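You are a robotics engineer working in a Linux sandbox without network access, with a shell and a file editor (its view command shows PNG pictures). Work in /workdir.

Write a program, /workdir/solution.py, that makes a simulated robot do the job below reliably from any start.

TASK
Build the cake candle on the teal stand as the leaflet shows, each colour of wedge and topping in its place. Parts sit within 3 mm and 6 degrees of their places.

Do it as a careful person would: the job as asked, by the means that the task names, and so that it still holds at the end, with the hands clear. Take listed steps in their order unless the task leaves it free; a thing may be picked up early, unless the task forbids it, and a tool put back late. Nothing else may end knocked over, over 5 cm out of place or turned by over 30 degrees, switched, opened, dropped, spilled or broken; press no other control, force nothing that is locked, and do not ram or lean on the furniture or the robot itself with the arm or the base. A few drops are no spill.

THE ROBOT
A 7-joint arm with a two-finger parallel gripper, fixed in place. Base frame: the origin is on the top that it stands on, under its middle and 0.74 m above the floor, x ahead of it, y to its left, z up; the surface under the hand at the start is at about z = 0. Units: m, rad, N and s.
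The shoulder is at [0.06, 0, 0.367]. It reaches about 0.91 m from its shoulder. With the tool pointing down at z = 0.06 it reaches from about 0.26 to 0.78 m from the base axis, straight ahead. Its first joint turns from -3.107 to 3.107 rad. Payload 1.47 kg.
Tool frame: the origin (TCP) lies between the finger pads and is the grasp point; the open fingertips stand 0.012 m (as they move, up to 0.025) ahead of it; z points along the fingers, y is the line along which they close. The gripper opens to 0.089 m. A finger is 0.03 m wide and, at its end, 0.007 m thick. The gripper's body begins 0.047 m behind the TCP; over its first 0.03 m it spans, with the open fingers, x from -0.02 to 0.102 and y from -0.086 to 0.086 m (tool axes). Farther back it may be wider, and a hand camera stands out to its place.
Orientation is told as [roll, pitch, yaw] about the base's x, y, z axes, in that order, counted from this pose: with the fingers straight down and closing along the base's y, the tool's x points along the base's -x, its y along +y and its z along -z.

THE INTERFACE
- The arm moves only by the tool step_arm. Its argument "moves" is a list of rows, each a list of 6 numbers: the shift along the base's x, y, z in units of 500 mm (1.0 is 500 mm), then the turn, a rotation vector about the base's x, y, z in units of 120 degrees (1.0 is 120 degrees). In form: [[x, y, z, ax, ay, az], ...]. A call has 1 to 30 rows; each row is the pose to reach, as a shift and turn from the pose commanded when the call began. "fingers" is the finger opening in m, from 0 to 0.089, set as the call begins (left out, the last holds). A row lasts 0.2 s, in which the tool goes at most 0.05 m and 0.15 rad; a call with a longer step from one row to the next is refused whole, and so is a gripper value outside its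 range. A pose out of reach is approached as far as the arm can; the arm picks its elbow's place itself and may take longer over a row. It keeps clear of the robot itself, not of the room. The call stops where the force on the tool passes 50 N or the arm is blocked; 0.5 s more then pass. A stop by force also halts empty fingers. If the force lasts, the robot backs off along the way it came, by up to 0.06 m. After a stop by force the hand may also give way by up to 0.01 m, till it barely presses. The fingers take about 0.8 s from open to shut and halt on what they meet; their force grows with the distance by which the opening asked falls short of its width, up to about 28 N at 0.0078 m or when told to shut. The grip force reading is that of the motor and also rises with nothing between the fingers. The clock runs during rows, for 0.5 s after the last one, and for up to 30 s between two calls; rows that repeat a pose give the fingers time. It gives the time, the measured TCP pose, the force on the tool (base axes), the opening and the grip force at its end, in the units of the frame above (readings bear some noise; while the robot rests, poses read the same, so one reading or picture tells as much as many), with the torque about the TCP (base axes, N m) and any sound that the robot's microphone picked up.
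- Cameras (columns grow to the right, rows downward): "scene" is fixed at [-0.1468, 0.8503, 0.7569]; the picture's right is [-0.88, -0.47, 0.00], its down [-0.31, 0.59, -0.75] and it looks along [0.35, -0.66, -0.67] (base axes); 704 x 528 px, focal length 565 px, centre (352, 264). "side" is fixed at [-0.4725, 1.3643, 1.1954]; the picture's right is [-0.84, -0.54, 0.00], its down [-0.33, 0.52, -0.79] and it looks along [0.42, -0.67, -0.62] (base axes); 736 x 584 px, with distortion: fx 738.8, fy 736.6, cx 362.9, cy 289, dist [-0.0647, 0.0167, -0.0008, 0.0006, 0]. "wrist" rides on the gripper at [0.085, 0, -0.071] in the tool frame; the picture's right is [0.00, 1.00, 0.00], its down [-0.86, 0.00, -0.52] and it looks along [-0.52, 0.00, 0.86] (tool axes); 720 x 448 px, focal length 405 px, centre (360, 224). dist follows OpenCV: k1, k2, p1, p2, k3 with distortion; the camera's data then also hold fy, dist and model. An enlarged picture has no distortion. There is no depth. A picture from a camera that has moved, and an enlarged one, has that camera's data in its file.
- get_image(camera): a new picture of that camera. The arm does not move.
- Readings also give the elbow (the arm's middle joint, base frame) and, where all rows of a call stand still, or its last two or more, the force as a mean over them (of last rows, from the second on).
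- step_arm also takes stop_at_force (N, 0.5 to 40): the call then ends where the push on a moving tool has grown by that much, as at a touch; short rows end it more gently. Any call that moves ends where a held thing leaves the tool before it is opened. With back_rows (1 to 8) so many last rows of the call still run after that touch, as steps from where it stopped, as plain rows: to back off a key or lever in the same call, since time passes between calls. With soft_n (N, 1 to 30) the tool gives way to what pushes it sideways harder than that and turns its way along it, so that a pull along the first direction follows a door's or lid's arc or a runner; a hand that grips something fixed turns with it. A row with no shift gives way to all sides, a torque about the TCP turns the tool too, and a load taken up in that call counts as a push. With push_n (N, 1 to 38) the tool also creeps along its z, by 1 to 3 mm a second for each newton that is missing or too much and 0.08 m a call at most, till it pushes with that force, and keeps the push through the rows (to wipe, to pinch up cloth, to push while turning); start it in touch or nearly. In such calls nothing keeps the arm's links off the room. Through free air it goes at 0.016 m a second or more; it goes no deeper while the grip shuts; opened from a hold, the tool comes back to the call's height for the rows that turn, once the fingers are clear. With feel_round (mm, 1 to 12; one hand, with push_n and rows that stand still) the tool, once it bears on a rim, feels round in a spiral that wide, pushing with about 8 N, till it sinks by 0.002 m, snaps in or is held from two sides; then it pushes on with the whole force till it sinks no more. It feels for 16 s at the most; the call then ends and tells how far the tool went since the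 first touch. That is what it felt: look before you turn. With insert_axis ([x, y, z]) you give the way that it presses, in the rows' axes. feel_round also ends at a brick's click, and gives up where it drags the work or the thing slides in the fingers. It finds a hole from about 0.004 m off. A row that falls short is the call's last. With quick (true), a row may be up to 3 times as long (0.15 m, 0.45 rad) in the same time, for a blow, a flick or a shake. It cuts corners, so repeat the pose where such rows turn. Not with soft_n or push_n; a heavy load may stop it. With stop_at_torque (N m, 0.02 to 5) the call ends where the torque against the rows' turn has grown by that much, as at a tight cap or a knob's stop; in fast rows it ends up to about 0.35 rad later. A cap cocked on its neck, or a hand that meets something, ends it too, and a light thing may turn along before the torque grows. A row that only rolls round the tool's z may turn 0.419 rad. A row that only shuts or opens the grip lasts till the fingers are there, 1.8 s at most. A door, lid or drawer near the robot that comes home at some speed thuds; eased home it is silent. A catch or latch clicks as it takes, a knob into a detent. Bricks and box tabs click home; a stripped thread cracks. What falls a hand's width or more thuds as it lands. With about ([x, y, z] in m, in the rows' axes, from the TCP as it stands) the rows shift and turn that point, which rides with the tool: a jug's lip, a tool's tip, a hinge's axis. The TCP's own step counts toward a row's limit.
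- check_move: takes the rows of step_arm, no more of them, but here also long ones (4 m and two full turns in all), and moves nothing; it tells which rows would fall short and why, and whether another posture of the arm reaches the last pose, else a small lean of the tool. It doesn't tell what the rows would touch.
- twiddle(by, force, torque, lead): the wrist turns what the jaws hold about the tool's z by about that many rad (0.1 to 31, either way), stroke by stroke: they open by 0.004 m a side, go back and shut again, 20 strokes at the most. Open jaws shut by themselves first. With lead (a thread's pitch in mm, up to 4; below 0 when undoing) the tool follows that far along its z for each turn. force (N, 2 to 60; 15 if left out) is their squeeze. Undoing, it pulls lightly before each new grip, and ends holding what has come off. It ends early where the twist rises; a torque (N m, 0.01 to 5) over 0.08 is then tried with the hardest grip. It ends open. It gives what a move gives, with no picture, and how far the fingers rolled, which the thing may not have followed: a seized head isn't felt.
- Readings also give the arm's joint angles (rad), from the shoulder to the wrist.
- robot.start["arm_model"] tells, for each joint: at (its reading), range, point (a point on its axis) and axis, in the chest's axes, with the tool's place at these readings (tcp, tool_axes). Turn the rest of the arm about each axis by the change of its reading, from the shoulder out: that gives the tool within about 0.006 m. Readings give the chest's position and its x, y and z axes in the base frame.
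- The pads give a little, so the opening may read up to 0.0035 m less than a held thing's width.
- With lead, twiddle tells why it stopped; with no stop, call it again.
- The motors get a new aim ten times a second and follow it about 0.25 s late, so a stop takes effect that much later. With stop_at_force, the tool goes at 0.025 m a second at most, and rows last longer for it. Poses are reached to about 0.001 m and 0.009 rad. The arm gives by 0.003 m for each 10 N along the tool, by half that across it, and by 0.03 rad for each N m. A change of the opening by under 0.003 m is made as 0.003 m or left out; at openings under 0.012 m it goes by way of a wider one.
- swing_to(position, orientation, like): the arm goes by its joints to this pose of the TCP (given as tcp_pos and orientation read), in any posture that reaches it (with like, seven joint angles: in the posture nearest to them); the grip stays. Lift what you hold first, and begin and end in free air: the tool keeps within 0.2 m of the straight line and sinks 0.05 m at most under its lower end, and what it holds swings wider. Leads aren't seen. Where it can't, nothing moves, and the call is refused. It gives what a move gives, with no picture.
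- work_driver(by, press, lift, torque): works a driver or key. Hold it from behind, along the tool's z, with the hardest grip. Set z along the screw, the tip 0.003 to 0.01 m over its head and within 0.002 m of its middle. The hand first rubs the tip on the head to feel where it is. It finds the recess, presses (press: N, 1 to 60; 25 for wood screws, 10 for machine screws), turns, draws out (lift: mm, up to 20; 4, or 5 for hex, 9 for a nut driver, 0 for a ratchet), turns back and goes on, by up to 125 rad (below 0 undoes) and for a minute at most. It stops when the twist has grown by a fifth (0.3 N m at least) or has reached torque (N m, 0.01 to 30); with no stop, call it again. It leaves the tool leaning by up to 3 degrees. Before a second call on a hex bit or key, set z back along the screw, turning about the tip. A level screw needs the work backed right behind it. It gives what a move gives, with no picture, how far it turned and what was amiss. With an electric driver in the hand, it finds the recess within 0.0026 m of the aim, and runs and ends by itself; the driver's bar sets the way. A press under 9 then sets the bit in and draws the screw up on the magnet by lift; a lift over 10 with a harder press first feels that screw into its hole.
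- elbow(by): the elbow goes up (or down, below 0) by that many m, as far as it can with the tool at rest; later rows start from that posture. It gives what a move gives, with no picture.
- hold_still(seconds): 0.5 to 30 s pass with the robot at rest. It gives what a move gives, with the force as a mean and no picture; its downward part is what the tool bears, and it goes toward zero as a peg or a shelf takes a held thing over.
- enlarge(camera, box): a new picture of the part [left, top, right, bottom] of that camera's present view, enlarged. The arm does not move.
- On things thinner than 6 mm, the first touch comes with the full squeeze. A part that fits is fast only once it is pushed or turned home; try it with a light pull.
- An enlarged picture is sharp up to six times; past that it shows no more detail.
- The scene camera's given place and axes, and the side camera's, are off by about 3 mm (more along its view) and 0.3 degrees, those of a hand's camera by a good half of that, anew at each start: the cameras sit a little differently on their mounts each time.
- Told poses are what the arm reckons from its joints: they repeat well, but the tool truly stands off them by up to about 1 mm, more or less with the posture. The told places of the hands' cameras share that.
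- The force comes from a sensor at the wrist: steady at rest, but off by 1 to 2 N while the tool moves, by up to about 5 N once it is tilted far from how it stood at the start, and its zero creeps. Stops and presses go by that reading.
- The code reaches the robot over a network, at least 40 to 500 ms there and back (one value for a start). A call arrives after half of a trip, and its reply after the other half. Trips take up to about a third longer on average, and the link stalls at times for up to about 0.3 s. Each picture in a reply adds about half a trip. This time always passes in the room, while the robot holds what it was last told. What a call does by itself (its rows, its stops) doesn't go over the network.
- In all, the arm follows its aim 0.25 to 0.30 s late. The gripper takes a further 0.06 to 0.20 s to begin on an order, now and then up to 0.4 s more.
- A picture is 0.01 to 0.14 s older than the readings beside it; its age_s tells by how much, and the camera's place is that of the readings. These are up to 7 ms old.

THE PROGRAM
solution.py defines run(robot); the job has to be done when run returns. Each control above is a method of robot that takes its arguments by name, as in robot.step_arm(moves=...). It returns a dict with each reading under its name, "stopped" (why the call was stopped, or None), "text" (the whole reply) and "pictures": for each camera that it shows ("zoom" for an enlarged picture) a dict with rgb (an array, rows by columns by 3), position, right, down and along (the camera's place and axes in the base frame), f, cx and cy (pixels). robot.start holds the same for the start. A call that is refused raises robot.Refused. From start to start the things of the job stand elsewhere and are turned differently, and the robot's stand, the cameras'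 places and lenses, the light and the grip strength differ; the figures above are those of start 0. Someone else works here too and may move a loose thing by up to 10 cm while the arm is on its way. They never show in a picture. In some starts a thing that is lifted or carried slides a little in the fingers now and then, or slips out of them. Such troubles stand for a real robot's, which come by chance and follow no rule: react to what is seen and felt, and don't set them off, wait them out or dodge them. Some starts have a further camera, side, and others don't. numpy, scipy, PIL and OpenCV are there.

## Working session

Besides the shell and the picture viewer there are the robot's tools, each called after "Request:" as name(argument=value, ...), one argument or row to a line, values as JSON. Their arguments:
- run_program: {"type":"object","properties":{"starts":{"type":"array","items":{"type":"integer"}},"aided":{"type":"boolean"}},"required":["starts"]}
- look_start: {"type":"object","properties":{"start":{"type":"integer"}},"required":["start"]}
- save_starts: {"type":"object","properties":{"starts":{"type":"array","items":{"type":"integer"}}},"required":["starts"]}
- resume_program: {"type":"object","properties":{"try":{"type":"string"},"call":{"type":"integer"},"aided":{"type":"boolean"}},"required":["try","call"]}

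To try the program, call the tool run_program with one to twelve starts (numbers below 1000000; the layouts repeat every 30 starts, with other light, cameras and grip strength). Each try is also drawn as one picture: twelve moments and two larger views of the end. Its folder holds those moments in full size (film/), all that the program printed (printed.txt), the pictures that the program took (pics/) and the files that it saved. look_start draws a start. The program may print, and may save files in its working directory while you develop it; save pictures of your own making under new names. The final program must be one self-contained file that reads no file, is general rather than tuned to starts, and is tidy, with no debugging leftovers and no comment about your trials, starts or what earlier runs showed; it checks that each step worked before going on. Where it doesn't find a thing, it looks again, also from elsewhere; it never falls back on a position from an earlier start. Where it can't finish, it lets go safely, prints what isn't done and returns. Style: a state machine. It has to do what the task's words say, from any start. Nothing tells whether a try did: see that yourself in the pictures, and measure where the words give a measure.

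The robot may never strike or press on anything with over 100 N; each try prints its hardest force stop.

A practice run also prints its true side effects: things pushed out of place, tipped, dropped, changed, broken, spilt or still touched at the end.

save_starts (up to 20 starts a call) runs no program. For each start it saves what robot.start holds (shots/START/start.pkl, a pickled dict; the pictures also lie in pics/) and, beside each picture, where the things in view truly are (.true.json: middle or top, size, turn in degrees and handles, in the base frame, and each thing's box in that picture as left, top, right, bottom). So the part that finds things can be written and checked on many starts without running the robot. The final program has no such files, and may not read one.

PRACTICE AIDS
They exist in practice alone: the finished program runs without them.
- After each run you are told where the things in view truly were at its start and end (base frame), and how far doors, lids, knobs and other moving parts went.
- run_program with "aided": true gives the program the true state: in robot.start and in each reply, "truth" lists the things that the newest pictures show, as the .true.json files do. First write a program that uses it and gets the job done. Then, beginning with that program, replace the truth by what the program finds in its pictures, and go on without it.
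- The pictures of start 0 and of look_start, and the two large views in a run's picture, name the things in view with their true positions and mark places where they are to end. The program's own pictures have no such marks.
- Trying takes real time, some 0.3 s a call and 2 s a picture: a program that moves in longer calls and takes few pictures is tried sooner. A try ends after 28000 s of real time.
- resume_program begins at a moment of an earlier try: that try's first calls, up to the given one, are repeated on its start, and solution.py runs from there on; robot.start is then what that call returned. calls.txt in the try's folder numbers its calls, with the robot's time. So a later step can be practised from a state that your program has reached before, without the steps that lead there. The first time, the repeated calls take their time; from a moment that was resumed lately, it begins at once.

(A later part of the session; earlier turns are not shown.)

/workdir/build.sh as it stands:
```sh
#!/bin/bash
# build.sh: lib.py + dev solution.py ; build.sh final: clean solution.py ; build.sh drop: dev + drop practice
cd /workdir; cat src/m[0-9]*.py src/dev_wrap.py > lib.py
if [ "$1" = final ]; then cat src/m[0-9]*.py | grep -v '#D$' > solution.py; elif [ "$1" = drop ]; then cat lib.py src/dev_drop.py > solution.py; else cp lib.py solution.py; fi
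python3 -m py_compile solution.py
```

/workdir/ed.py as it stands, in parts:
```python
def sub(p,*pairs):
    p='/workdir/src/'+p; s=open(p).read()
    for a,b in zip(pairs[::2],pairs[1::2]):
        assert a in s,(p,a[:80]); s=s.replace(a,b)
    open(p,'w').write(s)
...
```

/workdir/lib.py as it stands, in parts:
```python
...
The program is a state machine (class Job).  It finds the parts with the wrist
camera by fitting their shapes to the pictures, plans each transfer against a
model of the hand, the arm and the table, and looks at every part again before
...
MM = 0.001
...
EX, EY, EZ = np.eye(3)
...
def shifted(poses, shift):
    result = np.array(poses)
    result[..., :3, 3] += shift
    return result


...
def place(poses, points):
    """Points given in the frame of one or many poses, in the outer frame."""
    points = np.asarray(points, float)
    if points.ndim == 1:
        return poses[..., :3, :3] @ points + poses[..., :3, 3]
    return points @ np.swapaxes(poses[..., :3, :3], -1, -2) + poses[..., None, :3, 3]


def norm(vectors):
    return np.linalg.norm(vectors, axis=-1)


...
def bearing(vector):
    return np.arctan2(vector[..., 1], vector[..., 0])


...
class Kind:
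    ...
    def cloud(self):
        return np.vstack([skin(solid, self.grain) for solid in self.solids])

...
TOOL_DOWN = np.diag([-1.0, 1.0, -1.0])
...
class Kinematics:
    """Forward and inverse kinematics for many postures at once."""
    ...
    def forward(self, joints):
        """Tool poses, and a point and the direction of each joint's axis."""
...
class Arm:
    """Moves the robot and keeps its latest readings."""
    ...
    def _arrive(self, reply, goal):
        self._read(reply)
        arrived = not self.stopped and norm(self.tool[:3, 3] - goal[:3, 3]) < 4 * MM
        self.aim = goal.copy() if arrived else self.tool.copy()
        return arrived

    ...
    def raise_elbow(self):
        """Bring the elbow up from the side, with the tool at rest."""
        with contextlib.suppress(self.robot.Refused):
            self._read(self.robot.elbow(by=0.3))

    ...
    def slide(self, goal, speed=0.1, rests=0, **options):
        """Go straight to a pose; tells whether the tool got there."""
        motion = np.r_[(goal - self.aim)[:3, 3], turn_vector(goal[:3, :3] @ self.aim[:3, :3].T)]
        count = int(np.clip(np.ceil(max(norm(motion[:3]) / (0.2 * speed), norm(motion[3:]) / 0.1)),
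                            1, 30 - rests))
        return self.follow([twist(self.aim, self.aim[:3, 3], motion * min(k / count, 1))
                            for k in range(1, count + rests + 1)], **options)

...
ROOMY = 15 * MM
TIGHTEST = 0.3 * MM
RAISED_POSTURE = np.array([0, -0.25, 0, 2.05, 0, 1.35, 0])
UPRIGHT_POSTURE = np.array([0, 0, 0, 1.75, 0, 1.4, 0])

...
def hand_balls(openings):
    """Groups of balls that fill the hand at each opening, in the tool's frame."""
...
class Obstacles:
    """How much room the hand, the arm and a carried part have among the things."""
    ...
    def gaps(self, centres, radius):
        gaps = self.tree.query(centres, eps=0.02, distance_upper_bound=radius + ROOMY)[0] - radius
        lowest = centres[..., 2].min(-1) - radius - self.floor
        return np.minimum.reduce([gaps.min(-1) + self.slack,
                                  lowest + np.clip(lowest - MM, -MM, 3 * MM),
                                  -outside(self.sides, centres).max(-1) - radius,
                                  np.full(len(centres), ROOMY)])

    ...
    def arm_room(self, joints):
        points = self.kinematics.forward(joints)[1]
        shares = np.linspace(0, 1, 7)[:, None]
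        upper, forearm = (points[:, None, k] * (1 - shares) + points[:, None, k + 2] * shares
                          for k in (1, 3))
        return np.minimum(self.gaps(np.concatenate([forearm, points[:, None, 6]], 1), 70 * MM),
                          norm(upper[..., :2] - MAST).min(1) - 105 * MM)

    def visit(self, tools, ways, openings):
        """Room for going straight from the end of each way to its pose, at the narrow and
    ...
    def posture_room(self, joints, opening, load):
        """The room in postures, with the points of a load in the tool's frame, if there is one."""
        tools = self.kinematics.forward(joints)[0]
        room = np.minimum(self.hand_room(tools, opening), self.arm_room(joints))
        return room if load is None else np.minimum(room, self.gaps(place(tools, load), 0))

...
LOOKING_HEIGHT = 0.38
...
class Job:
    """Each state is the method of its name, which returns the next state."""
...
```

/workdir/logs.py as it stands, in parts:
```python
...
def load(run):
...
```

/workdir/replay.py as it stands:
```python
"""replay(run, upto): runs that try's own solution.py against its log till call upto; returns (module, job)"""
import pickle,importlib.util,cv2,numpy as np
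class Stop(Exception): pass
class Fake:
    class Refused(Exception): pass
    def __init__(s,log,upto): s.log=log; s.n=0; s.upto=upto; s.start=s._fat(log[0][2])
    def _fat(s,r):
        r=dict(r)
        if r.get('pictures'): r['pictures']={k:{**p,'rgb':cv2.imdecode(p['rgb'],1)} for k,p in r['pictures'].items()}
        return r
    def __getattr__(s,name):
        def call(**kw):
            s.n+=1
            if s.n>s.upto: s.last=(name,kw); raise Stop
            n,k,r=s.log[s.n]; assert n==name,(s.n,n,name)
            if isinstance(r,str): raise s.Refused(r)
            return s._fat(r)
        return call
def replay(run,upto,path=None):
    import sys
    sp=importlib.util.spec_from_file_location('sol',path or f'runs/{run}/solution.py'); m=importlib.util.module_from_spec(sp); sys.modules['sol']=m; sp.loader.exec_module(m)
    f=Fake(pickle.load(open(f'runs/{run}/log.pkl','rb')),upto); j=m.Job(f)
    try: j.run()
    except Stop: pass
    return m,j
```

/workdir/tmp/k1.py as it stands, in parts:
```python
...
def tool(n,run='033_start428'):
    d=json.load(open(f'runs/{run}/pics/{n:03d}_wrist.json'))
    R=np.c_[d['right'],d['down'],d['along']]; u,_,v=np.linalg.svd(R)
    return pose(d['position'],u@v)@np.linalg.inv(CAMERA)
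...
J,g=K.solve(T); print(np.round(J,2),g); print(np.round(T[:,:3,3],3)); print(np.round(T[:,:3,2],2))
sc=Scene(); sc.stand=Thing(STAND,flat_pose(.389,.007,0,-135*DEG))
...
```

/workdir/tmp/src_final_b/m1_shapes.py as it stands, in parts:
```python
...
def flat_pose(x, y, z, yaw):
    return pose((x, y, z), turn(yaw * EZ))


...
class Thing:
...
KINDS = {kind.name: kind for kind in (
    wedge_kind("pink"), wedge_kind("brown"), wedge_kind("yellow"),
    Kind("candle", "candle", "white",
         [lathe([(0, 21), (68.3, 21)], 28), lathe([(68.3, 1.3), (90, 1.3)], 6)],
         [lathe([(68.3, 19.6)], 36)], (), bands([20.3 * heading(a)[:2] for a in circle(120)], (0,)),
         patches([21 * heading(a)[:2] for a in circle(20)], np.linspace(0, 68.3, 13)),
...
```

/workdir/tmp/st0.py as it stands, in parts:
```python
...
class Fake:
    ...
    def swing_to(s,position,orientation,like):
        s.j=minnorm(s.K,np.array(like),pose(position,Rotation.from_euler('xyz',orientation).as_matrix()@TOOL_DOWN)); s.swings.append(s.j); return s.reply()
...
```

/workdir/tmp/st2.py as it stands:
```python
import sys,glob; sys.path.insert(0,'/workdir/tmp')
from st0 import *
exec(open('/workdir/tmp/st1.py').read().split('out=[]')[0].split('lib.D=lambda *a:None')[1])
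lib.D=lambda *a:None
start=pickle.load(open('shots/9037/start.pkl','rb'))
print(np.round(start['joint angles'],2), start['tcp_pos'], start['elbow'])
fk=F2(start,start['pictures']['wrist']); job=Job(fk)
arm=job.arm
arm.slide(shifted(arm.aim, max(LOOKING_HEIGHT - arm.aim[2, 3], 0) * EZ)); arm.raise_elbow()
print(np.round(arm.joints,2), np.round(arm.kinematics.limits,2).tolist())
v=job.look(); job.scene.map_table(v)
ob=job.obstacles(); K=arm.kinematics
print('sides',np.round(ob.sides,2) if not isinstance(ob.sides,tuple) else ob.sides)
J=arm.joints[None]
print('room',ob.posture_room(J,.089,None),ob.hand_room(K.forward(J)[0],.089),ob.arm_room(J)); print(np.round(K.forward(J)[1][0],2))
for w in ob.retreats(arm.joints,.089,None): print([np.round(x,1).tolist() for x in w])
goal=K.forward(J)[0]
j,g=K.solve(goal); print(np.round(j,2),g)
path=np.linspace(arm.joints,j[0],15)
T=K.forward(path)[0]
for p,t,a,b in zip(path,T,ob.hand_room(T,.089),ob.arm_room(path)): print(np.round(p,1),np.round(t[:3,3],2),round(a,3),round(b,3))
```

View /workdir/tmp/m1.png

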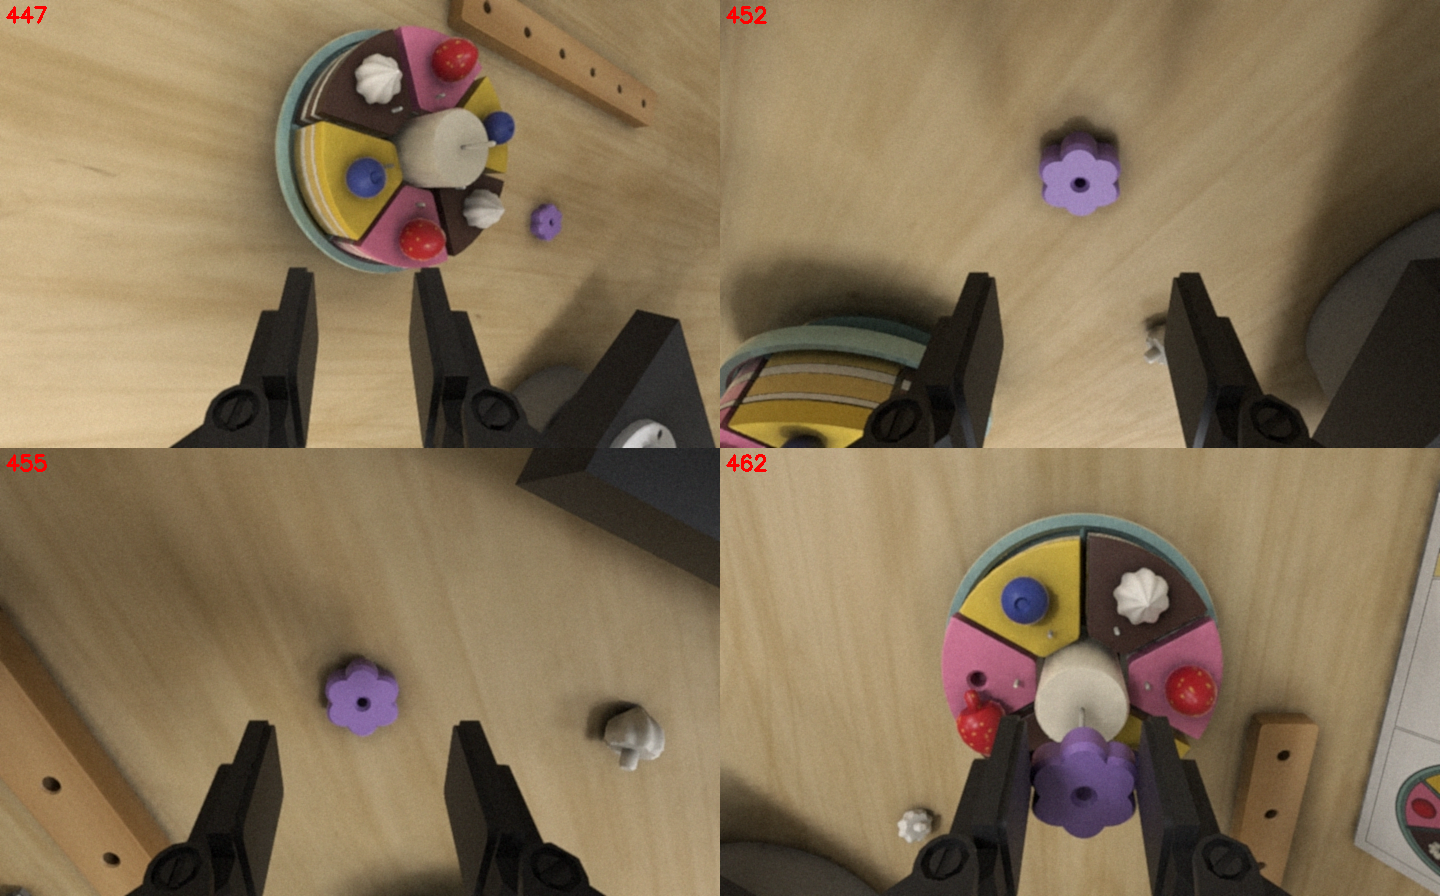

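```bash
cd /workdir && grep -n "hand_room\|posture_room" src/*.py && cat > tmp/rt.py <<'EOF'
import sys,time; sys.path.insert(0,'/workdir')
import importlib.util,pickle,numpy as np
from replay import Fake,Stop
import lib
run=sys.argv[1]
sp=importlib.util.spec_from_file_location('sol',f'runs/{run}/solution.py'); m=importlib.util.module_from_spec(sp); sys.modules['sol']=m; sp.loader.exec_module(m)
old=m.Obstacles.route; cases=[]
def route(self,start,end,opening,load):
    r=old(self,start,end,opening,load)
    cases.append(dict(cloud=self.tree.data.astype(np.float32),sides=self.sides,floor=self.floor,start=start,end=end,opening=opening,load=load,old=r))
    return r
m.Obstacles.route=route
log=pickle.load(open(f'runs/{run}/log.pkl','rb'))
f=Fake(log,10**6); j=m.Job(f)
try: j.run()
except (Stop,AssertionError,IndexError) as e: print('end',repr(e)[:80])
print(run,f.n,len(log),len(cases),len(cases[-1]['cloud']))
pickle.dump((log[0][2]|{'pictures':None},cases),open(f'tmp/routes_{run}.pkl','wb'))
EOF
ls -d runs/02[2-6]*; df -h . | tail -1; cat src/dev_drop.py | head -30
```

```text
src/dev_drop.py:20:                    if good[0] and s.obstacles(s.part).posture_room(j,0.089,place(s.held,s.part.kind.cloud[::6]))[0]>12*MM and s.travel(g):
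src/m5_plan.py:57:    def hand_room(self, tools, openings):
src/m5_plan.py:73:        room = self.hand_room(tools, openings[0])
src/m5_plan.py:83:            room[fit] = np.minimum(room[fit], self.hand_room(poses, openings[1][fit]))
src/m5_plan.py:89:    def posture_room(self, joints, opening, load):
src/m5_plan.py:92:        room = np.minimum(self.hand_room(tools, opening), self.arm_room(joints))
src/m5_plan.py:98:        room = self.posture_room(joints, opening, load)
src/m5_plan.py:123:        least = min(self.posture_room(joints[None], opening, load)[0], 12 * MM) - 2 * MM
src/m5_plan.py:125:                if not way or self.posture_room(np.array(way), opening, load).min() > least]
src/m7_job.py:109:        room = np.minimum(obstacles.hand_room(tools, self.arm.opening), obstacles.arm_room(joints))
runs/022_start231
runs/022_start232
runs/022_start233
runs/022_start234
runs/022_start235
runs/022_start236
runs/022_start237
runs/022_start238
runs/022_start239
runs/023_start222
runs/023_start228
runs/024_start240
runs/024_start241
runs/024_start242
runs/024_start243
runs/024_start244
runs/024_start245
runs/024_start252
runs/024_start258
runs/025_start246
runs/025_start247
runs/025_start248
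runs/025_start249
runs/025_start250
runs/025_start251
runs/025_start253
runs/025_start254
runs/025_start288
runs/025_start318
runs/025_start348
runs/025_start378
runs/026_start391
runs/026_start395
runs/026_start400
runs/026_start403
runs/026_start408
runs/026_start412
runs/026_start416
runs/026_start419
/dev/vda        252G   14G   68G  17% /


# ================= dev only: let a part fall from the hand to practise the recovery
_Job=Job
class Job(_Job):
    def __init__(s,robot):
        super().__init__(robot)
        s.rng=np.random.default_rng(int(abs(s.arm.tool[:3,3].sum())*1e6)+DROP_SEED); s.lifts={}
        s.drops=DROP_PLAN(s.rng)
    def carry(s):
        fam=s.part.kind.family
        if s.landings==0 and s.diversions==0 and s.slot:
            s.lifts[fam]=s.lifts.get(fam,0)+1
            if (fam,s.lifts[fam]) in s.drops and s.holding():
                a=s.arm.aim; b=shifted(s.landing(),s.transfer.goal.hover*EZ)
                for _ in range(40):
                    f=s.rng.uniform(0.15,DROP_FAR); t=s.rng.uniform(35 if fam=='candle' else 15,70)*DEG
                    g=pose(a[:3,3]*(1-f)+b[:3,3]*f+s.rng.uniform(0.0,0.04)*EZ,turn(t*heading(s.rng.uniform(0,6.3)))@a[:3,:3])
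                    j,good=s.arm.kinematics.solve(g[None])
                    if good[0] and s.obstacles(s.part).posture_room(j,0.089,place(s.held,s.part.kind.cloud[::6]))[0]>12*MM and s.travel(g):
                        D('DROP',fam,f,t/DEG); s.arm.fingers(FULLY_OPEN); s.arm.slide(s.arm.aim,rests=4)
                        return s.lose_part()
                    if not s.holding(): return s.lose_part()
        return super().carry()
DROP_SEED=1; DROP_FAR=0.8
def DROP_PLAN(r): return {('wedge',int(r.integers(1,4))),('wedge',int(r.integers(5,8))),('candle',1)}
```

```bash
cd /workdir && export OMP_NUM_THREADS=1 OPENBLAS_NUM_THREADS=1 && time (printf '%s\n' 025_start246 025_start248 025_start249 025_start250 025_start251 025_start253 | xargs -P2 -I{} timeout 270 python3 tmp/rt.py {} 2>&1 | tail -20)
```

```text
The cake is built.
025_start246 329 332 63 76369
The cake is built.
025_start248 352 355 67 79988
The cake is built.
025_start250 387 390 73 79557
The cake is built.
025_start249 379 382 74 79322
The cake is built.
025_start253 333 336 68 76719
The yellow wedge slipped out of the fingers.
The cake is built.
025_start251 393 396 75 76932
real	5m32.921s
user	10m43.468s
sys	0m6.168s
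```

```bash
cd /workdir && python3 - <<'EOF'
from ed import *
sub('m5_plan.py','''    def hand_room(self, tools, openings):
        return np.min([self.gaps(tools[:, None, :3, 3] + places @ np.swapaxes(
            tools[:, :3, :3], 1, 2), radius) for places, radius in hand_balls(
                np.broadcast_to(openings, len(tools)))], 0)
''','''    def piece_rooms(self, tools, openings):
        return [self.gaps(tools[:, None, :3, 3] + places @ np.swapaxes(tools[:, :3, :3], 1, 2), size)
                for places, size in hand_balls(np.broadcast_to(openings, len(tools)))]

    def hand_room(self, tools, openings):
        return np.min(self.piece_rooms(tools, openings), 0)
''','''    def posture_room(self, joints, opening, load):
        """The room in postures, with the points of a load in the tool's frame, if there is one."""
        tools = self.kinematics.forward(joints)[0]
        room = np.minimum(self.hand_room(tools, opening), self.arm_room(joints))
        return room if load is None else np.minimum(room, self.gaps(place(tools, load), 0))

    def swing_is_clear(self, start, end, opening, load):
        """Whether the arm can go by its joints between two postures."""
        joints = np.linspace(start, end, int(np.abs(end - start).max() / 0.03) + 5)
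        room = self.posture_room(joints, opening, load)
        places = self.kinematics.forward(joints)[0][:, :3, 3]
        needed = np.minimum(room[0] + 0.03 * norm(places - places[0]),
                            room[-1] + 0.03 * norm(places - places[-1])) - 3 * MM
        sinks = places[:, 2].min() < min(places[0, 2], places[-1, 2]) - 0.04
        return not sinks and np.all(room >= np.minimum(needed, 12 * MM))
''','''    def posture_rooms(self, joints, opening, load):
        """For each posture: the room of each piece of the hand, of the arm, and of a load's
        points in the tool's frame, if there is one."""
        tools = self.kinematics.forward(joints)[0]
        loads = [] if load is None else [self.gaps(place(tools, load), 0)]
        return np.transpose([*self.piece_rooms(tools, opening), self.arm_room(joints), *loads])

    def swing_is_clear(self, start, end, opening, load):
        """Whether the arm can go by its joints between two postures; a piece may come near
        to things only close to an end at which it is near to them."""
        joints = np.linspace(start, end, int(np.abs(end - start).max() / 0.03) + 5)
        rooms = self.posture_rooms(joints, opening, load)
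        places = self.kinematics.forward(joints)[0][:, :3, 3]
        needed = np.minimum(*(rooms[k] + SLOPE * norm(places - places[k])[:, None] for k in (0, -1)))
        sinks = places[:, 2].min() < min(places[0, 2], places[-1, 2]) - 0.04
        return not sinks and np.all(rooms >= np.minimum(needed - 3 * MM, 12 * MM))
''','''        least = min(self.posture_room(joints[None], opening, load)[0], 12 * MM) - 2 * MM
        return [way for way in ways
                if not way or self.posture_room(np.array(way), opening, load).min() > least]
''','''        least = np.minimum(self.posture_rooms(joints[None], opening, load), 12 * MM) - 2 * MM
        return [way for way in ways
                if not way or np.all(self.posture_rooms(np.array(way), opening, load) > least)]
''','''TIGHTEST = 0.3 * MM
''','''TIGHTEST = 0.3 * MM
SLOPE = 0.03
''')
EOF
./build.sh; cat > tmp/rt2.py <<'EOF'
import sys,glob,pickle,time; sys.path.insert(0,'/workdir')
import lib; from lib import *
lib.SLOPE=float(sys.argv[1])
tot=dict(n=0,oldnone=0,newnone=0,oldlegs=0,newlegs=0,changed=0); t0=time.time()
for f in sorted(glob.glob('tmp/routes_*.pkl')):
    start,cases=pickle.load(open(f,'rb')); K=Kinematics(start)
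    for i,c in enumerate(cases):
        ob=Obstacles(K,[],c['cloud'].astype(float),c['sides'],c['floor'],[],0)
        r=ob.route(c['start'],c['end'],c['opening'],c['load']); tot['n']+=1
        def prof(r):
            P=np.vstack([np.linspace(a,b,25) for a,b in itertools.pairwise([c['start'],*r])]); R=ob.posture_rooms(P,c['opening'],c['load'])*1e3
            return np.round(R.min(0)).astype(int).tolist()
        ends=np.round(ob.posture_rooms(np.array([c['start'],c['end']]),c['opening'],c['load']).min(0)*1e3).astype(int).tolist()
        tot['oldnone']+=c['old'] is None; tot['newnone']+=r is None
        if r and c['old']: tot['oldlegs']+=len(c['old']); tot['newlegs']+=len(r)
        same=(r is None and c['old'] is None) or (r and c['old'] and len(r)==len(c['old']) and np.allclose(r,c['old'],atol=1e-3))
        if not same:
            tot['changed']+=1; print(f[-7:-4],i,'ends',ends,'old',c['old'] and (len(c['old']),prof(c['old'])),'new',r and (len(r),prof(r)))
print(tot,time.time()-t0)
EOF
export OMP_NUM_THREADS=1 OPENBLAS_NUM_THREADS=1; python3 tmp/rt2.py 0.03 > tmp/o1.txt & python3 tmp/rt2.py 0.1 > tmp/o2.txt; wait; cat tmp/o1.txt; echo; cat tmp/o2.txt
```

```text
248 24 ends [15, 15, 15, 15, 15, 15, 6, 15] old (2, [15, 15, 15, 15, 15, 15, 6, 10]) new (2, [15, 15, 15, 15, 15, 15, 6, 15])
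248 44 ends [9, 15, 15, 15, 15, 15, 10] old (1, [8, 9, 10, 15, 15, 15, 10]) new (3, [9, 15, 15, 15, 15, 15, 9])
{'n': 420, 'oldnone': 0, 'newnone': 0, 'oldlegs': 573, 'newlegs': 575, 'changed': 2} 24.696105241775513

248 24 ends [15, 15, 15, 15, 15, 15, 6, 15] old (2, [15, 15, 15, 15, 15, 15, 6, 10]) new (2, [15, 15, 15, 15, 15, 15, 6, 15])
248 44 ends [9, 15, 15, 15, 15, 15, 10] old (1, [8, 9, 10, 15, 15, 15, 10]) new (3, [9, 15, 15, 15, 15, 15, 9])
{'n': 420, 'oldnone': 0, 'newnone': 0, 'oldlegs': 573, 'newlegs': 575, 'changed': 2} 24.235037088394165
```

```bash
cd /workdir && cat > tmp/k2.py <<'EOF'
exec(open('/workdir/tmp/k1.py').read().split('sides=')[0])
sides=np.array([[1,0,-2.],[-1,0,-2],[0,1,-2],[0,-1,-2]])
ob=Obstacles(K,th+[sc.robot,Thing(KINDS['flower'],flat_pose(.232,-.13,0,0))],np.zeros((0,3)),sides,0,[],0)
print(np.round(ob.posture_rooms(J,.051,None)*1e3,1))
P=np.linspace(J[1],J[2],21); print(np.round(ob.posture_rooms(P,.051,None)*1e3).T)
print(np.round(ob.route(J[1],J[2],.051,None),2))
EOF
python3 tmp/k2.py; grep -n "ROBOT = " -B12 -A8 src/m1_shapes.py
```

```text
[[ 0.18 -0.07 -0.01  2.8   0.34  0.29  2.21]
 [ 0.71  0.15 -0.01  2.41 -0.67  1.07  1.64]
 [-0.65 -0.13 -0.03  3.04  0.45  0.34  0.61]
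 [-0.67 -0.14  0.03  3.05 -0.44  0.35  2.51]] [ True  True  True  True]
[[ 0.402  0.057  0.145]
 [ 0.388  0.131  0.174]
 [ 0.231 -0.129  0.094]
 [ 0.226 -0.133  0.095]]
[[ 0.12  0.12 -0.99]
 [ 0.12 -0.61 -0.78]
 [ 0.03  0.17 -0.98]
 [-0.16 -0.07 -0.99]]
[[ 15.   15.   15.   15.   15.   15.   15. ]
 [ 15.   15.   15.   15.   15.   15.   15. ]
 [ 15.   15.   15.   15.   15.   15.  -19.1]
 [ 15.   15.   15.   15.   15.   15.  -20.9]]
[[ 15.  15.  15.  15.  15.  15.   8.   1.   3.  10.  -0.  -3.   1.   8.
   15.  15.  15.  15.  15.  15.  15.]
 [ 15.  15.  15.  15.  15.  15.  15.   7.   5.  11.   9.  -0.   1.  11.
   15.  15.  15.  15.  15.  15.  15.]
 [ 15.  15.  15.  15.  15.  15.  15.  15.  15.  15.  12.   8.  13.  15.
   15.  15.  15.  15.  15.  15.  15.]
 [ 15.  15.  15.  15.  15.  15.  15.  15.  15.  15.  15.  15.  15.  15.
   15.  15.  15.  15.  15.  15.  15.]
 [ 15.  15.  15.  15.  15.  15.  15.  15.  15.  15.  15.  15.  15.  15.
   15.  15.  15.  15.  15.  15.  15.]
 [ 15.  15.  15.  15.  15.  15.  15.  15.  15.  15.  15.  15.  15.  15.
   15.  15.  15.  15.  15.  15.  15.]
 [ 15.  15.  15.  15.  15.  15.  15.  15.  15.  15.  15.  15.  15.  15.
   15.  15.  12.   4.  -3. -10. -19.]]
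[[ 0.03 -0.02 -0.01  2.43 -0.25  1.01  1.12]
 [-0.65 -0.2  -0.01  2.45  0.18  0.95  0.61]
 [-0.65 -0.13 -0.03  3.04  0.45  0.34  0.61]]
407-             [lathe([(26, 77), (29, 80), (34, 80), (36, 78)], 72)], turns=0, grain=3 * MM,
408-             deck=STAND_FLOOR)
409-RACK_HOLES = np.array([(x, 0, 18) for x in range(-125, 126, 50)]) * MM
410-RACK_BAR = box((-150, 150), (-20, 20), (0, 18))
411-RACK = Kind("rack", "rack", "rack", [RACK_BAR], [RACK_BAR[1::2]],
412-            [lathe([(-1.6, 4.2)], 16) + hole for hole in RACK_HOLES], turns=2, grain=3 * MM,
413-            deck=RACK_HOLES[0, 2], sockets=RACK_HOLES)
414-LEAFLET_FACE = np.array([(x, y, z) for x in (-210, 210) for y, z in ((0, 5), (141, 265))]) * MM
415-LEAFLET = Kind("leaflet", "leaflet", "white",
416-               [np.vstack([LEAFLET_FACE, box((-210, 210), (0, 193), (0,))])], [LEAFLET_FACE],
417-               grain=5 * MM)
418-WALL_BEHIND_LEAFLET = 0.19
419:ROBOT = Kind("robot", "robot", "black",
420-             [box((-140, 140), (-130, 213), (70, 100)), lathe([(0, 90), (70, 90)], 20, (60, 0)),
421-              lathe([(100, 68), (440, 68)], 16, (60, 0)),
422-              lathe([(100, 35), (900, 35)], 10, (-100, 170))], [], grain=6 * MM, deck=0.1)
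```

```bash
cd /workdir && cat >> tmp/k2.py <<'EOF'
print('visit')
for k in (2,3):
    way=0.065*EZ
    r,j=ob.visit(shifted(T[k],-way)[None],way[None],np.array([[.035],[.051]])); print(r*1e3,np.round(j,2),ob.arm_room(j)*1e3)
    way=-0.065*T[k][:3,2]
    r,j=ob.visit(shifted(T[k],-way)[None],way[None],np.array([[.035],[.051]])); print(r*1e3,np.round(j,2),ob.arm_room(j)*1e3)
print(np.round(K.forward(J[2:3])[1][0],3))
EOF
python3 tmp/k2.py | sed -n '/visit/,$p'; grep -n "^CAMERA" src/*.py; grep -n "class View" -A32 src/m3_view.py
```

```text
visit
[-0.99755114] [[0. 0. 0. 0. 0. 0. 0.]] [15.]
[-1.0241009] [[0. 0. 0. 0. 0. 0. 0.]] [15.]
[0.22923992] [[0. 0. 0. 0. 0. 0. 0.]] [15.]
[-1000.] [[-0.76  0.3  -0.12  2.87 -1.39  0.13 -3.03]] [15.]
[[ 0.06   0.     0.367]
 [ 0.06   0.     0.367]
 [ 0.031  0.023  0.658]
 [ 0.071 -0.01   0.664]
 [ 0.19  -0.104  0.348]
 [ 0.19  -0.104  0.348]
 [ 0.227 -0.155  0.241]]
src/m2_arm.py:7:CAMERA = pose((0.085, 0, -0.071), turn(-31.1 * DEG * EY) @ turn(90 * DEG * EZ))
62:class View:
63-    """A picture of the wrist camera, with the colour of each pixel."""
64-
65-    def __init__(self, picture, mount, tool, opening):
66-        self.tool, self.fingers = tool, fingers_at(tool, opening)
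67-        axes = np.array([picture[name] for name in ("right", "down", "along")]).T
68-        self.told = pose(picture["position"], turn(turn_vector(axes)))
69-        self.camera = self.told @ mount
70-        self.focal = picture["f"]
71-        self.centre = np.array([picture["cx"], picture["cy"]]) - 0.5
72-        self.rgb = np.ascontiguousarray(picture["rgb"])
73-        self.size = np.array(self.rgb.shape[1::-1])
74-        self.labels = label_colours(self.rgb)
75-        self.shielded = self.paint(self.fingers, 3) | self.paint(links_at(tool, opening), 6)
76-
77-    @property
78-    def eye(self):
79-        return self.camera[:3, 3]
80-
81-    def mask(self, *colours):
82-        return np.isin(self.labels, [COLOURS.index(c) for c in colours]).astype(np.uint8)
83-
84-    def depth(self, points):
85-        return np.maximum((points - self.eye) @ self.camera[:3, 2], 5 * MM)
86-
87-    def project(self, points):
88-        across = (points - self.eye) @ self.camera[:3, :2]
89-        return self.centre + self.focal * across / self.depth(points)[..., None]
90-
91-    def rays(self, pixels):
92-        return (pixels - self.centre) / self.focal @ self.camera[:3, :2].T + self.camera[:3, 2]
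93-
94-    def on_level(self, pixels, height):
```

```bash
cd /workdir && for s in 428 9037 9004 429; do head -26 runs/033_start$s/calls.txt | awk '{printf "%s:%s ",$2,$4} END{print ""}'; done; python3 - <<'EOF'
from ed import *
sub('m5_plan.py','SLOPE = 0.03\n','',
'''        needed = np.minimum(*(rooms[k] + SLOPE * norm(places - places[k])[:, None] for k in (0, -1)))
''','''        needed = np.minimum(*(rooms[k] + 0.06 * norm(places - places[k])[:, None] for k in (0, -1)))
''','''        return [self.gaps(tools[:, None, :3, 3] + places @ np.swapaxes(tools[:, :3, :3], 1, 2), size)
                for places, size in hand_balls(np.broadcast_to(openings, len(tools)))]
''','''        axes = np.swapaxes(tools[:, :3, :3], 1, 2)
        return [self.gaps(tools[:, None, :3, 3] + places @ axes, radius)
                for places, radius in hand_balls(np.broadcast_to(openings, len(tools)))]
''')
sub('dev_drop.py',"posture_room(j,0.089,place(s.held,s.part.kind.cloud[::6]))[0]>","posture_rooms(j,0.089,place(s.held,s.part.kind.cloud[::6])).min()>")
EOF
sed -i 's/ob.posture_room(/ob.posture_rooms(/' tmp/st0.py tmp/st2.py; ./build.sh; (timeout 550 python3 tmp/st1.py 0 > tmp/st1_0.txt & timeout 550 python3 tmp/st1.py 1 > tmp/st1_1.txt; wait); cat tmp/st1_0.txt tmp/st1_1.txt | grep ROUND;  cat tmp/st1_0.txt tmp/st1_1.txt | wc -l
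```

```text
1.3:step_arm 3.5:elbow 3.7:get_image 9.7:swing_to 11.7:swing_to 12.9:swing_to 15.0:swing_to 16.2:swing_to 18.3:swing_to 19.6:swing_to 21.7:swing_to 22.9:swing_to 25.0:swing_to 26.2:swing_to 28.3:swing_to 29.6:swing_to 31.7:swing_to 32.9:swing_to 35.0:swing_to 37.1:swing_to 39.1:swing_to 41.1:swing_to 42.2:swing_to 42.5:get_image 44.6:step_arm 44.9:get_image 
1.6:step_arm 3.2:elbow 3.3:get_image 9.4:swing_to 11.3:swing_to 13.1:swing_to 14.3:swing_to 14.4:get_image 16.2:step_arm 16.3:get_image 17.9:step_arm 18.0:get_image 19.8:step_arm 24.1:swing_to 24.1:get_image 28.0:swing_to 28.1:get_image 33.4:swing_to 33.5:get_image 38.8:swing_to 40.6:swing_to 40.7:get_image 46.7:swing_to 46.7:get_image 66.2:swing_to 66.3:get_image 
1.3:step_arm 3.0:elbow 3.1:get_image 9.3:swing_to 11.6:swing_to 13.9:swing_to 15.2:swing_to 15.3:get_image 17.1:step_arm 17.2:get_image 19.4:step_arm 19.6:get_image 21.8:step_arm 26.8:swing_to 26.9:get_image 31.7:swing_to 33.5:swing_to 35.3:swing_to 35.5:get_image 40.0:swing_to 41.7:swing_to 43.4:swing_to 43.5:get_image 48.6:swing_to 51.2:swing_to 53.0:swing_to 
2.0:step_arm 3.6:elbow 4.0:get_image 10.4:swing_to 12.7:swing_to 13.1:get_image 15.4:step_arm 15.8:get_image 18.0:step_arm 18.4:get_image 21.1:step_arm 29.7:swing_to 30.1:get_image 34.8:swing_to 35.2:get_image 39.4:swing_to 42.1:swing_to 42.5:get_image 48.6:swing_to 51.1:swing_to 51.5:get_image 58.2:swing_to 61.1:swing_to 61.5:get_image 77.1:swing_to 79.6:swing_to 
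9037 [-1.7, 1.0, 2.0] ROUND[-2.5, 0.4, 2.5] legs0 ok[0.7, -0.4, -0.6] legs1
37
```

```bash
cd /workdir && cat lib.py > solution.py && cat >> solution.py <<'EOF'

def run(robot):
    arm=Arm(robot); K=arm.kinematics
    P=lambda t: print(t,np.round(arm.joints,2).tolist(),np.round(arm.tool[:3,3],2).tolist(),arm.stopped)
    def sw(j):
        g=K.forward(j[None])[0][0]
        try:
            r=robot.swing_to(position=g[:3,3].tolist(),orientation=Rotation.from_matrix(g[:3,:3]@TOOL_DOWN).as_euler('xyz').tolist(),like=j.tolist()); arm._arrive(r,g); P('t%.1f %s->'%(r['clock'],np.round(j[:3],2).tolist()))
        except robot.Refused as e: print('refused',e)
    P('start')
    arm.slide(shifted(arm.aim, max(LOOKING_HEIGHT - arm.aim[2, 3], 0) * EZ)); arm.raise_elbow(); P('elbow')
    j=arm.joints; up=UPRIGHT_POSTURE + j*(1,0,1,0,0,0,1)
    sw(up)
    sw(up+j[2]*np.array([1,0,-1,0,0,0,0]))
EOF
```

```text
(no output)
```

Request:
run_program(
  starts=[428,9037],
  aided=true,
)

```text
start 428: the program ran to its end; ended at 9 s after 4 calls; force stops 0; side effects: none; picture: runs/034_start428/film.png
truly, at the start (base frame, m): pink wax cake wedge middle [0.732, 0.128, 0.024], turned -90.0 degrees; wax strawberry middle [0.528, -0.068, 0.018], turned -118.0 degrees; brown wax cake wedge middle [0.258, 0.077, 0.024], turned -85.0 degrees; wax cream swirl middle [0.576, -0.001, 0.017], turned 27.0 degrees; yellow wax cake wedge middle [0.486, 0.108, 0.024], turned 26.0 degrees; wax blueberry middle [0.198, -0.039, 0.013], turned -163.0 degrees; pink wax cake wedge middle [0.158, -0.292, 0.024], turned 56.0 degrees; wax strawberry middle [0.316, -0.174, 0.018], turned -114.0 degrees; brown wax cake wedge middle [0.318, 0.209, 0.024], turned 103.0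 degrees; wax cream swirl middle [0.331, -0.373, 0.017], turned 143.0 degrees; yellow wax cake wedge middle [0.183, -0.207, 0.024], turned -129.0 degrees; wax blueberry middle [0.274, -0.052, 0.013], turned 23.0 degrees; cream centre candle middle [0.564, 0.159, 0.045], turned -156.0 degrees; purple wax flower middle [0.232, -0.13, 0.007], turned -36.0 degrees; teal cake stand middle [0.389, 0.007, 0.018], turned -135.0 degrees; leaflet middle [0.639, -0.17, 0.133], turned -132.0 degrees
truly, at the end (base frame, m): pink wax cake wedge middle [0.732, 0.128, 0.024], turned -90.0 degrees; wax strawberry middle [0.528, -0.068, 0.018], turned -118.0 degrees; brown wax cake wedge middle [0.258, 0.077, 0.024], turned -85.0 degrees; wax cream swirl middle [0.576, -0.001, 0.017], turned 27.0 degrees; yellow wax cake wedge middle [0.486, 0.108, 0.024], turned 26.0 degrees; wax blueberry middle [0.198, -0.039, 0.013], turned -163.0 degrees; pink wax cake wedge middle [0.158, -0.292, 0.024], turned 56.0 degrees; wax strawberry middle [0.316, -0.174, 0.018], turned -114.0 degrees; brown wax cake wedge middle [0.318, 0.209, 0.024], turned 103.0 degrees; wax cream swirl middle [0.331, -0.373, 0.017], turned 143.0 degrees; yellow wax cake wedge middle [0.183, -0.207, 0.024], turned -129.0 degrees; wax blueberry middle [0.274, -0.052, 0.013], turned 23.0 degrees; cream centre candle middle [0.564, 0.159, 0.045], turned -156.0 degrees; purple wax flower middle [0.232, -0.13, 0.007], turned -36.0 degrees; leaflet middle [0.639, -0.17, 0.133], turned -132.0 degrees; teal cake stand middle [0.389, 0.007, 0.018], turned -135.0 degrees
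start [1.45, 1.04, -1.97, 2.2, 0.92, 1.54, 2.29] [0.46, -0.04, 0.32] None
elbow [2.65, 0.27, -2.79, 2.15, 0.1, 1.25, 2.96] [0.46, -0.04, 0.38] None
t4.8 [2.65, 0.0, -2.79]-> [2.57, -0.0, -2.71, 1.75, -0.0, 1.4, 2.96] [0.53, -0.07, 0.43] None
t8.8 [-0.14, 0.0, 0.0]-> [2.57, 0.0, -2.71, 1.75, -0.0, 1.4, 2.96] [0.53, -0.07, 0.43] None

start 9037: the program ran to its end; ended at 8 s after 4 calls; force stops 0; side effects: none; picture: runs/034_start9037/film.png
truly, at the start (base frame, m): pink wax cake wedge middle [0.688, 0.416, 0.024], turned -145.0 degrees; wax strawberry middle [0.221, -0.176, 0.018], turned 85.0 degrees; brown wax cake wedge middle [0.366, -0.017, 0.024], turned -62.0 degrees; wax cream swirl middle [0.62, 0.073, 0.017], turned 180.0 degrees; yellow wax cake wedge middle [0.311, 0.199, 0.024], turned -157.0 degrees; wax blueberry middle [0.246, -0.267, 0.013], turned 17.0 degrees; pink wax cake wedge middle [0.223, -0.032, 0.024], turned 65.0 degrees; wax strawberry middle [0.465, -0.098, 0.018], turned 48.0 degrees; brown wax cake wedge middle [0.331, 0.381, 0.024], turned 152.0 degrees; wax cream swirl middle [0.39, -0.203, 0.011], turned -122.0 degrees; yellow wax cake wedge middle [0.265, 0.057, 0.024], turned -117.0 degrees; wax blueberry middle [0.532, 0.246, 0.013], turned 98.0 degrees; cream centre candle middle [0.598, 0.234, 0.045], turned -58.0 degrees; purple wax flower middle [0.565, 0.019, 0.007], turned 44.0 degrees; leaflet middle [0.639, -0.101, 0.133], turned -135.0 degrees; teal cake stand middle [0.424, 0.113, 0.018], turned -135.0 degrees
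truly, at the end (base frame, m): pink wax cake wedge middle [0.688, 0.416, 0.024], turned -145.0 degrees; wax strawberry middle [0.221, -0.176, 0.018], turned 85.0 degrees; brown wax cake wedge middle [0.366, -0.017, 0.024], turned -62.0 degrees; wax cream swirl middle [0.62, 0.073, 0.017], turned 180.0 degrees; yellow wax cake wedge middle [0.311, 0.199, 0.024], turned -157.0 degrees; wax blueberry middle [0.246, -0.267, 0.013], turned 17.0 degrees; pink wax cake wedge middle [0.223, -0.032, 0.024], turned 65.0 degrees; wax strawberry middle [0.465, -0.098, 0.018], turned 48.0 degrees; brown wax cake wedge middle [0.331, 0.381, 0.024], turned 152.0 degrees; wax cream swirl middle [0.39, -0.203, 0.011], turned -122.0 degrees; yellow wax cake wedge middle [0.265, 0.057, 0.024], turned -117.0 degrees; wax blueberry middle [0.532, 0.246, 0.013], turned 98.0 degrees; cream centre candle middle [0.598, 0.234, 0.045], turned -58.0 degrees; purple wax flower middle [0.565, 0.019, 0.007], turned 44.0 degrees; leaflet middle [0.639, -0.101, 0.133], turned -135.0 degrees; teal cake stand middle [0.424, 0.113, 0.018], turned -135.0 degrees
start [-1.73, 1.0, 1.99, 2.35, -0.89, 1.43, -2.44] [0.43, -0.02, 0.3] None
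elbow [-2.63, 0.4, 2.67, 2.24, -0.19, 1.27, -3.01] [0.43, -0.02, 0.38] None
t4.7 [-2.63, 0.0, 2.67]-> [-2.48, 0.0, 2.53, 1.75, -0.0, 1.4, -3.01] [0.54, 0.02, 0.43] None
t8.2 [0.04, 0.0, 0.0]-> [-2.48, 0.0, 2.53, 1.75, -0.0, 1.4, -3.01] [0.54, 0.02, 0.43] None
```

```bash
cd /workdir && cat lib.py > solution.py && cat >> solution.py <<'EOF'

def run(robot):
    arm=Arm(robot); K=arm.kinematics
    P=lambda t: print(t,np.round(arm.joints,2).tolist(),np.round(arm.tool[:3,3],2).tolist(),arm.stopped)
    def sw(j,tag=''):
        g=K.forward(j[None])[0][0]
        try:
            r=robot.swing_to(position=g[:3,3].tolist(),orientation=Rotation.from_matrix(g[:3,:3]@TOOL_DOWN).as_euler('xyz').tolist(),like=j.tolist()); arm._arrive(r,g); P(tag+' t%.1f %s->'%(r['clock'],np.round(j[:3],2).tolist()))
        except robot.Refused as e: print(tag,'refused',e)
    arm.slide(shifted(arm.aim, max(LOOKING_HEIGHT - arm.aim[2, 3], 0) * EZ))
    j0=arm.joints.copy(); P('start')
    normal=lambda j,j2,j4: np.array([j[0]+j[2],j2,0,j4,0,1.35,j[6]])
    flipped=lambda j,j2,j4: np.array([j[0],j2,j[2],j4,0,1.35,j[6]])
    b=bearing(arm.tool[:3,3]-K.shoulder)
    sw(np.array([b,-0.25,0,1.9,0,1.35,j0[6]]),'direct'); sw(j0,'back')
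    arm.raise_elbow(); P('elbow'); j=arm.joints.copy()
    sw(normal(j,-0.25,1.9),'A'); sw(j,'back')
    sw(flipped(j,0,1.75),'up'); sw(normal(j,-0.25,1.9),'B'); sw(j,'back')
    sw(flipped(j,0.1,1.8),'up'); sw(normal(j,-0.1,1.8),'C'); sw(j,'back')
EOF
```

```text
(no output)
```

Request:
run_program(
  starts=[428,9037],
  aided=true,
)

```text
start 428: the program ran to its end; ended at 36 s after 12 calls; force stops 0; side effects: none; picture: runs/035_start428/film.png
truly, at the start (base frame, m): pink wax cake wedge middle [0.732, 0.128, 0.024], turned -90.0 degrees; wax strawberry middle [0.528, -0.068, 0.018], turned -118.0 degrees; brown wax cake wedge middle [0.258, 0.077, 0.024], turned -85.0 degrees; wax cream swirl middle [0.576, -0.001, 0.017], turned 27.0 degrees; yellow wax cake wedge middle [0.486, 0.108, 0.024], turned 26.0 degrees; wax blueberry middle [0.198, -0.039, 0.013], turned -163.0 degrees; pink wax cake wedge middle [0.158, -0.292, 0.024], turned 56.0 degrees; wax strawberry middle [0.316, -0.174, 0.018], turned -114.0 degrees; brown wax cake wedge middle [0.318, 0.209, 0.024], turned 103.0 degrees; wax cream swirl middle [0.331, -0.373, 0.017], turned 143.0 degrees; yellow wax cake wedge middle [0.183, -0.207, 0.024], turned -129.0 degrees; wax blueberry middle [0.274, -0.052, 0.013], turned 23.0 degrees; cream centre candle middle [0.564, 0.159, 0.045], turned -156.0 degrees; purple wax flower middle [0.232, -0.13, 0.007], turned -36.0 degrees; teal cake stand middle [0.389, 0.007, 0.018], turned -135.0 degrees; leaflet middle [0.639, -0.17, 0.133], turned -132.0 degrees
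truly, at the end (base frame, m): pink wax cake wedge middle [0.732, 0.128, 0.024], turned -90.0 degrees; wax strawberry middle [0.528, -0.068, 0.018], turned -118.0 degrees; brown wax cake wedge middle [0.258, 0.077, 0.024], turned -85.0 degrees; wax cream swirl middle [0.576, -0.001, 0.017], turned 27.0 degrees; yellow wax cake wedge middle [0.486, 0.108, 0.024], turned 26.0 degrees; wax blueberry middle [0.198, -0.039, 0.013], turned -163.0 degrees; pink wax cake wedge middle [0.158, -0.292, 0.024], turned 56.0 degrees; wax strawberry middle [0.316, -0.174, 0.018], turned -114.0 degrees; brown wax cake wedge middle [0.318, 0.209, 0.024], turned 103.0 degrees; wax cream swirl middle [0.331, -0.373, 0.017], turned 143.0 degrees; yellow wax cake wedge middle [0.183, -0.207, 0.024], turned -129.0 degrees; wax blueberry middle [0.274, -0.052, 0.013], turned 23.0 degrees; cream centre candle middle [0.564, 0.159, 0.045], turned -156.0 degrees; purple wax flower middle [0.232, -0.13, 0.007], turned -36.0 degrees; leaflet middle [0.639, -0.17, 0.133], turned -132.0 degrees; teal cake stand middle [0.389, 0.007, 0.018], turned -135.0 degrees
start [1.44, 1.0, -2.06, 2.08, 0.84, 1.65, 2.32] [0.46, -0.04, 0.38] None
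direct t4.8 [-0.1, -0.25, 0.0]-> [-0.1, -0.25, 0.0, 1.9, 0.0, 1.35, 2.32] [0.49, -0.04, 0.48] None
back t8.1 [1.44, 1.0, -2.06]-> [1.43, 1.0, -2.06, 2.08, 0.84, 1.66, 2.32] [0.46, -0.04, 0.38] None
elbow [2.44, 0.3, -2.61, 2.15, 0.16, 1.26, 2.91] [0.46, -0.04, 0.38] None
A t14.1 [-0.17, -0.25, 0.0]-> [-0.18, -0.25, 0.01, 1.9, 0.0, 1.35, 2.9] [0.49, -0.07, 0.48] None
back t17.9 [2.44, 0.3, -2.61]-> [2.28, 0.34, -2.47, 2.15, 0.22, 1.26, 2.86] [0.46, -0.04, 0.38] None
up t19.3 [2.44, 0.0, -2.61]-> [2.26, -0.0, -2.42, 1.75, -0.0, 1.35, 2.91] [0.54, -0.08, 0.43] None
B t23.0 [-0.17, -0.25, 0.0]-> [-0.18, -0.25, 0.01, 1.9, 0.0, 1.35, 2.91] [0.49, -0.07, 0.48] None
back t26.8 [2.44, 0.3, -2.61]-> [2.28, 0.33, -2.48, 2.15, 0.22, 1.26, 2.86] [0.46, -0.04, 0.38] None
up t28.1 [2.44, 0.1, -2.61]-> [2.28, 0.11, -2.47, 1.8, 0.02, 1.35, 2.89] [0.53, -0.08, 0.45] None
C t31.9 [-0.17, -0.1, 0.0]-> [-0.15, -0.1, -0.02, 1.8, 0.0, 1.35, 2.91] [0.52, -0.08, 0.46] None
back t35.7 [2.44, 0.3, -2.61]-> [2.28, 0.33, -2.47, 2.15, 0.22, 1.27, 2.86] [0.46, -0.04, 0.38] None

start 9037: the program ran to its end; ended at 33 s after 12 calls; force stops 0; side effects: none; picture: runs/035_start9037/film.png
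truly, at the start (base frame, m): pink wax cake wedge middle [0.688, 0.416, 0.024], turned -145.0 degrees; wax strawberry middle [0.221, -0.176, 0.018], turned 85.0 degrees; brown wax cake wedge middle [0.366, -0.017, 0.024], turned -62.0 degrees; wax cream swirl middle [0.62, 0.073, 0.017], turned 180.0 degrees; yellow wax cake wedge middle [0.311, 0.199, 0.024], turned -157.0 degrees; wax blueberry middle [0.246, -0.267, 0.013], turned 17.0 degrees; pink wax cake wedge middle [0.223, -0.032, 0.024], turned 65.0 degrees; wax strawberry middle [0.465, -0.098, 0.018], turned 48.0 degrees; brown wax cake wedge middle [0.331, 0.381, 0.024], turned 152.0 degrees; wax cream swirl middle [0.39, -0.203, 0.011], turned -122.0 degrees; yellow wax cake wedge middle [0.265, 0.057, 0.024], turned -117.0 degrees; wax blueberry middle [0.532, 0.246, 0.013], turned 98.0 degrees; cream centre candle middle [0.598, 0.234, 0.045], turned -58.0 degrees; purple wax flower middle [0.565, 0.019, 0.007], turned 44.0 degrees; leaflet middle [0.639, -0.101, 0.133], turned -135.0 degrees; teal cake stand middle [0.424, 0.113, 0.018], turned -135.0 degrees
truly, at the end (base frame, m): pink wax cake wedge middle [0.688, 0.416, 0.024], turned -145.0 degrees; wax strawberry middle [0.221, -0.176, 0.018], turned 85.0 degrees; brown wax cake wedge middle [0.366, -0.017, 0.024], turned -62.0 degrees; wax cream swirl middle [0.62, 0.073, 0.017], turned 180.0 degrees; yellow wax cake wedge middle [0.311, 0.199, 0.024], turned -157.0 degrees; wax blueberry middle [0.246, -0.267, 0.013], turned 17.0 degrees; pink wax cake wedge middle [0.223, -0.032, 0.024], turned 65.0 degrees; wax strawberry middle [0.465, -0.098, 0.018], turned 48.0 degrees; brown wax cake wedge middle [0.331, 0.381, 0.024], turned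 152.0 degrees; wax cream swirl middle [0.39, -0.203, 0.011], turned -122.0 degrees; yellow wax cake wedge middle [0.265, 0.057, 0.024], turned -117.0 degrees; wax blueberry middle [0.532, 0.246, 0.013], turned 98.0 degrees; cream centre candle middle [0.598, 0.234, 0.045], turned -58.0 degrees; purple wax flower middle [0.565, 0.019, 0.007], turned 44.0 degrees; leaflet middle [0.639, -0.101, 0.133], turned -135.0 degrees; teal cake stand middle [0.424, 0.113, 0.018], turned -135.0 degrees
start [-1.71, 0.97, 2.14, 2.17, -0.77, 1.61, -2.48] [0.43, -0.01, 0.38] None
direct t5.2 [-0.04, -0.25, 0.0]-> [-0.04, -0.25, -0.0, 1.9, -0.0, 1.35, -2.48] [0.5, -0.02, 0.48] None
back t8.4 [-1.71, 0.97, 2.14]-> [-1.71, 0.97, 2.14, 2.18, -0.77, 1.62, -2.47] [0.43, -0.01, 0.38] None
elbow [-2.49, 0.44, 2.56, 2.23, -0.24, 1.29, -2.96] [0.43, -0.01, 0.38] None
A t13.8 [0.07, -0.25, 0.0]-> [0.08, -0.25, -0.0, 1.9, -0.0, 1.35, -2.95] [0.49, 0.03, 0.48] None
back refused it found no way there; nothing moved
up t17.4 [-2.49, 0.0, 2.56]-> [-2.09, -0.0, 2.16, 1.75, 0.0, 1.35, -2.96] [0.55, 0.03, 0.43] None
B t20.6 [0.07, -0.25, 0.0]-> [0.08, -0.25, -0.01, 1.9, -0.0, 1.35, -2.95] [0.5, 0.03, 0.48] None
back t24.3 [-2.49, 0.44, 2.56]-> [-2.34, 0.48, 2.44, 2.22, -0.31, 1.31, -2.89] [0.43, -0.01, 0.38] None
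up t25.7 [-2.49, 0.1, 2.56]-> [-2.33, 0.11, 2.41, 1.8, -0.02, 1.35, -2.94] [0.53, 0.03, 0.45] None
C t29.2 [0.07, -0.1, 0.0]-> [0.02, -0.1, 0.05, 1.8, 0.0, 1.35, -2.96] [0.53, 0.03, 0.46] None
back t32.7 [-2.49, 0.44, 2.56]-> [-2.34, 0.48, 2.44, 2.22, -0.31, 1.31, -2.89] [0.43, -0.01, 0.38] None
```

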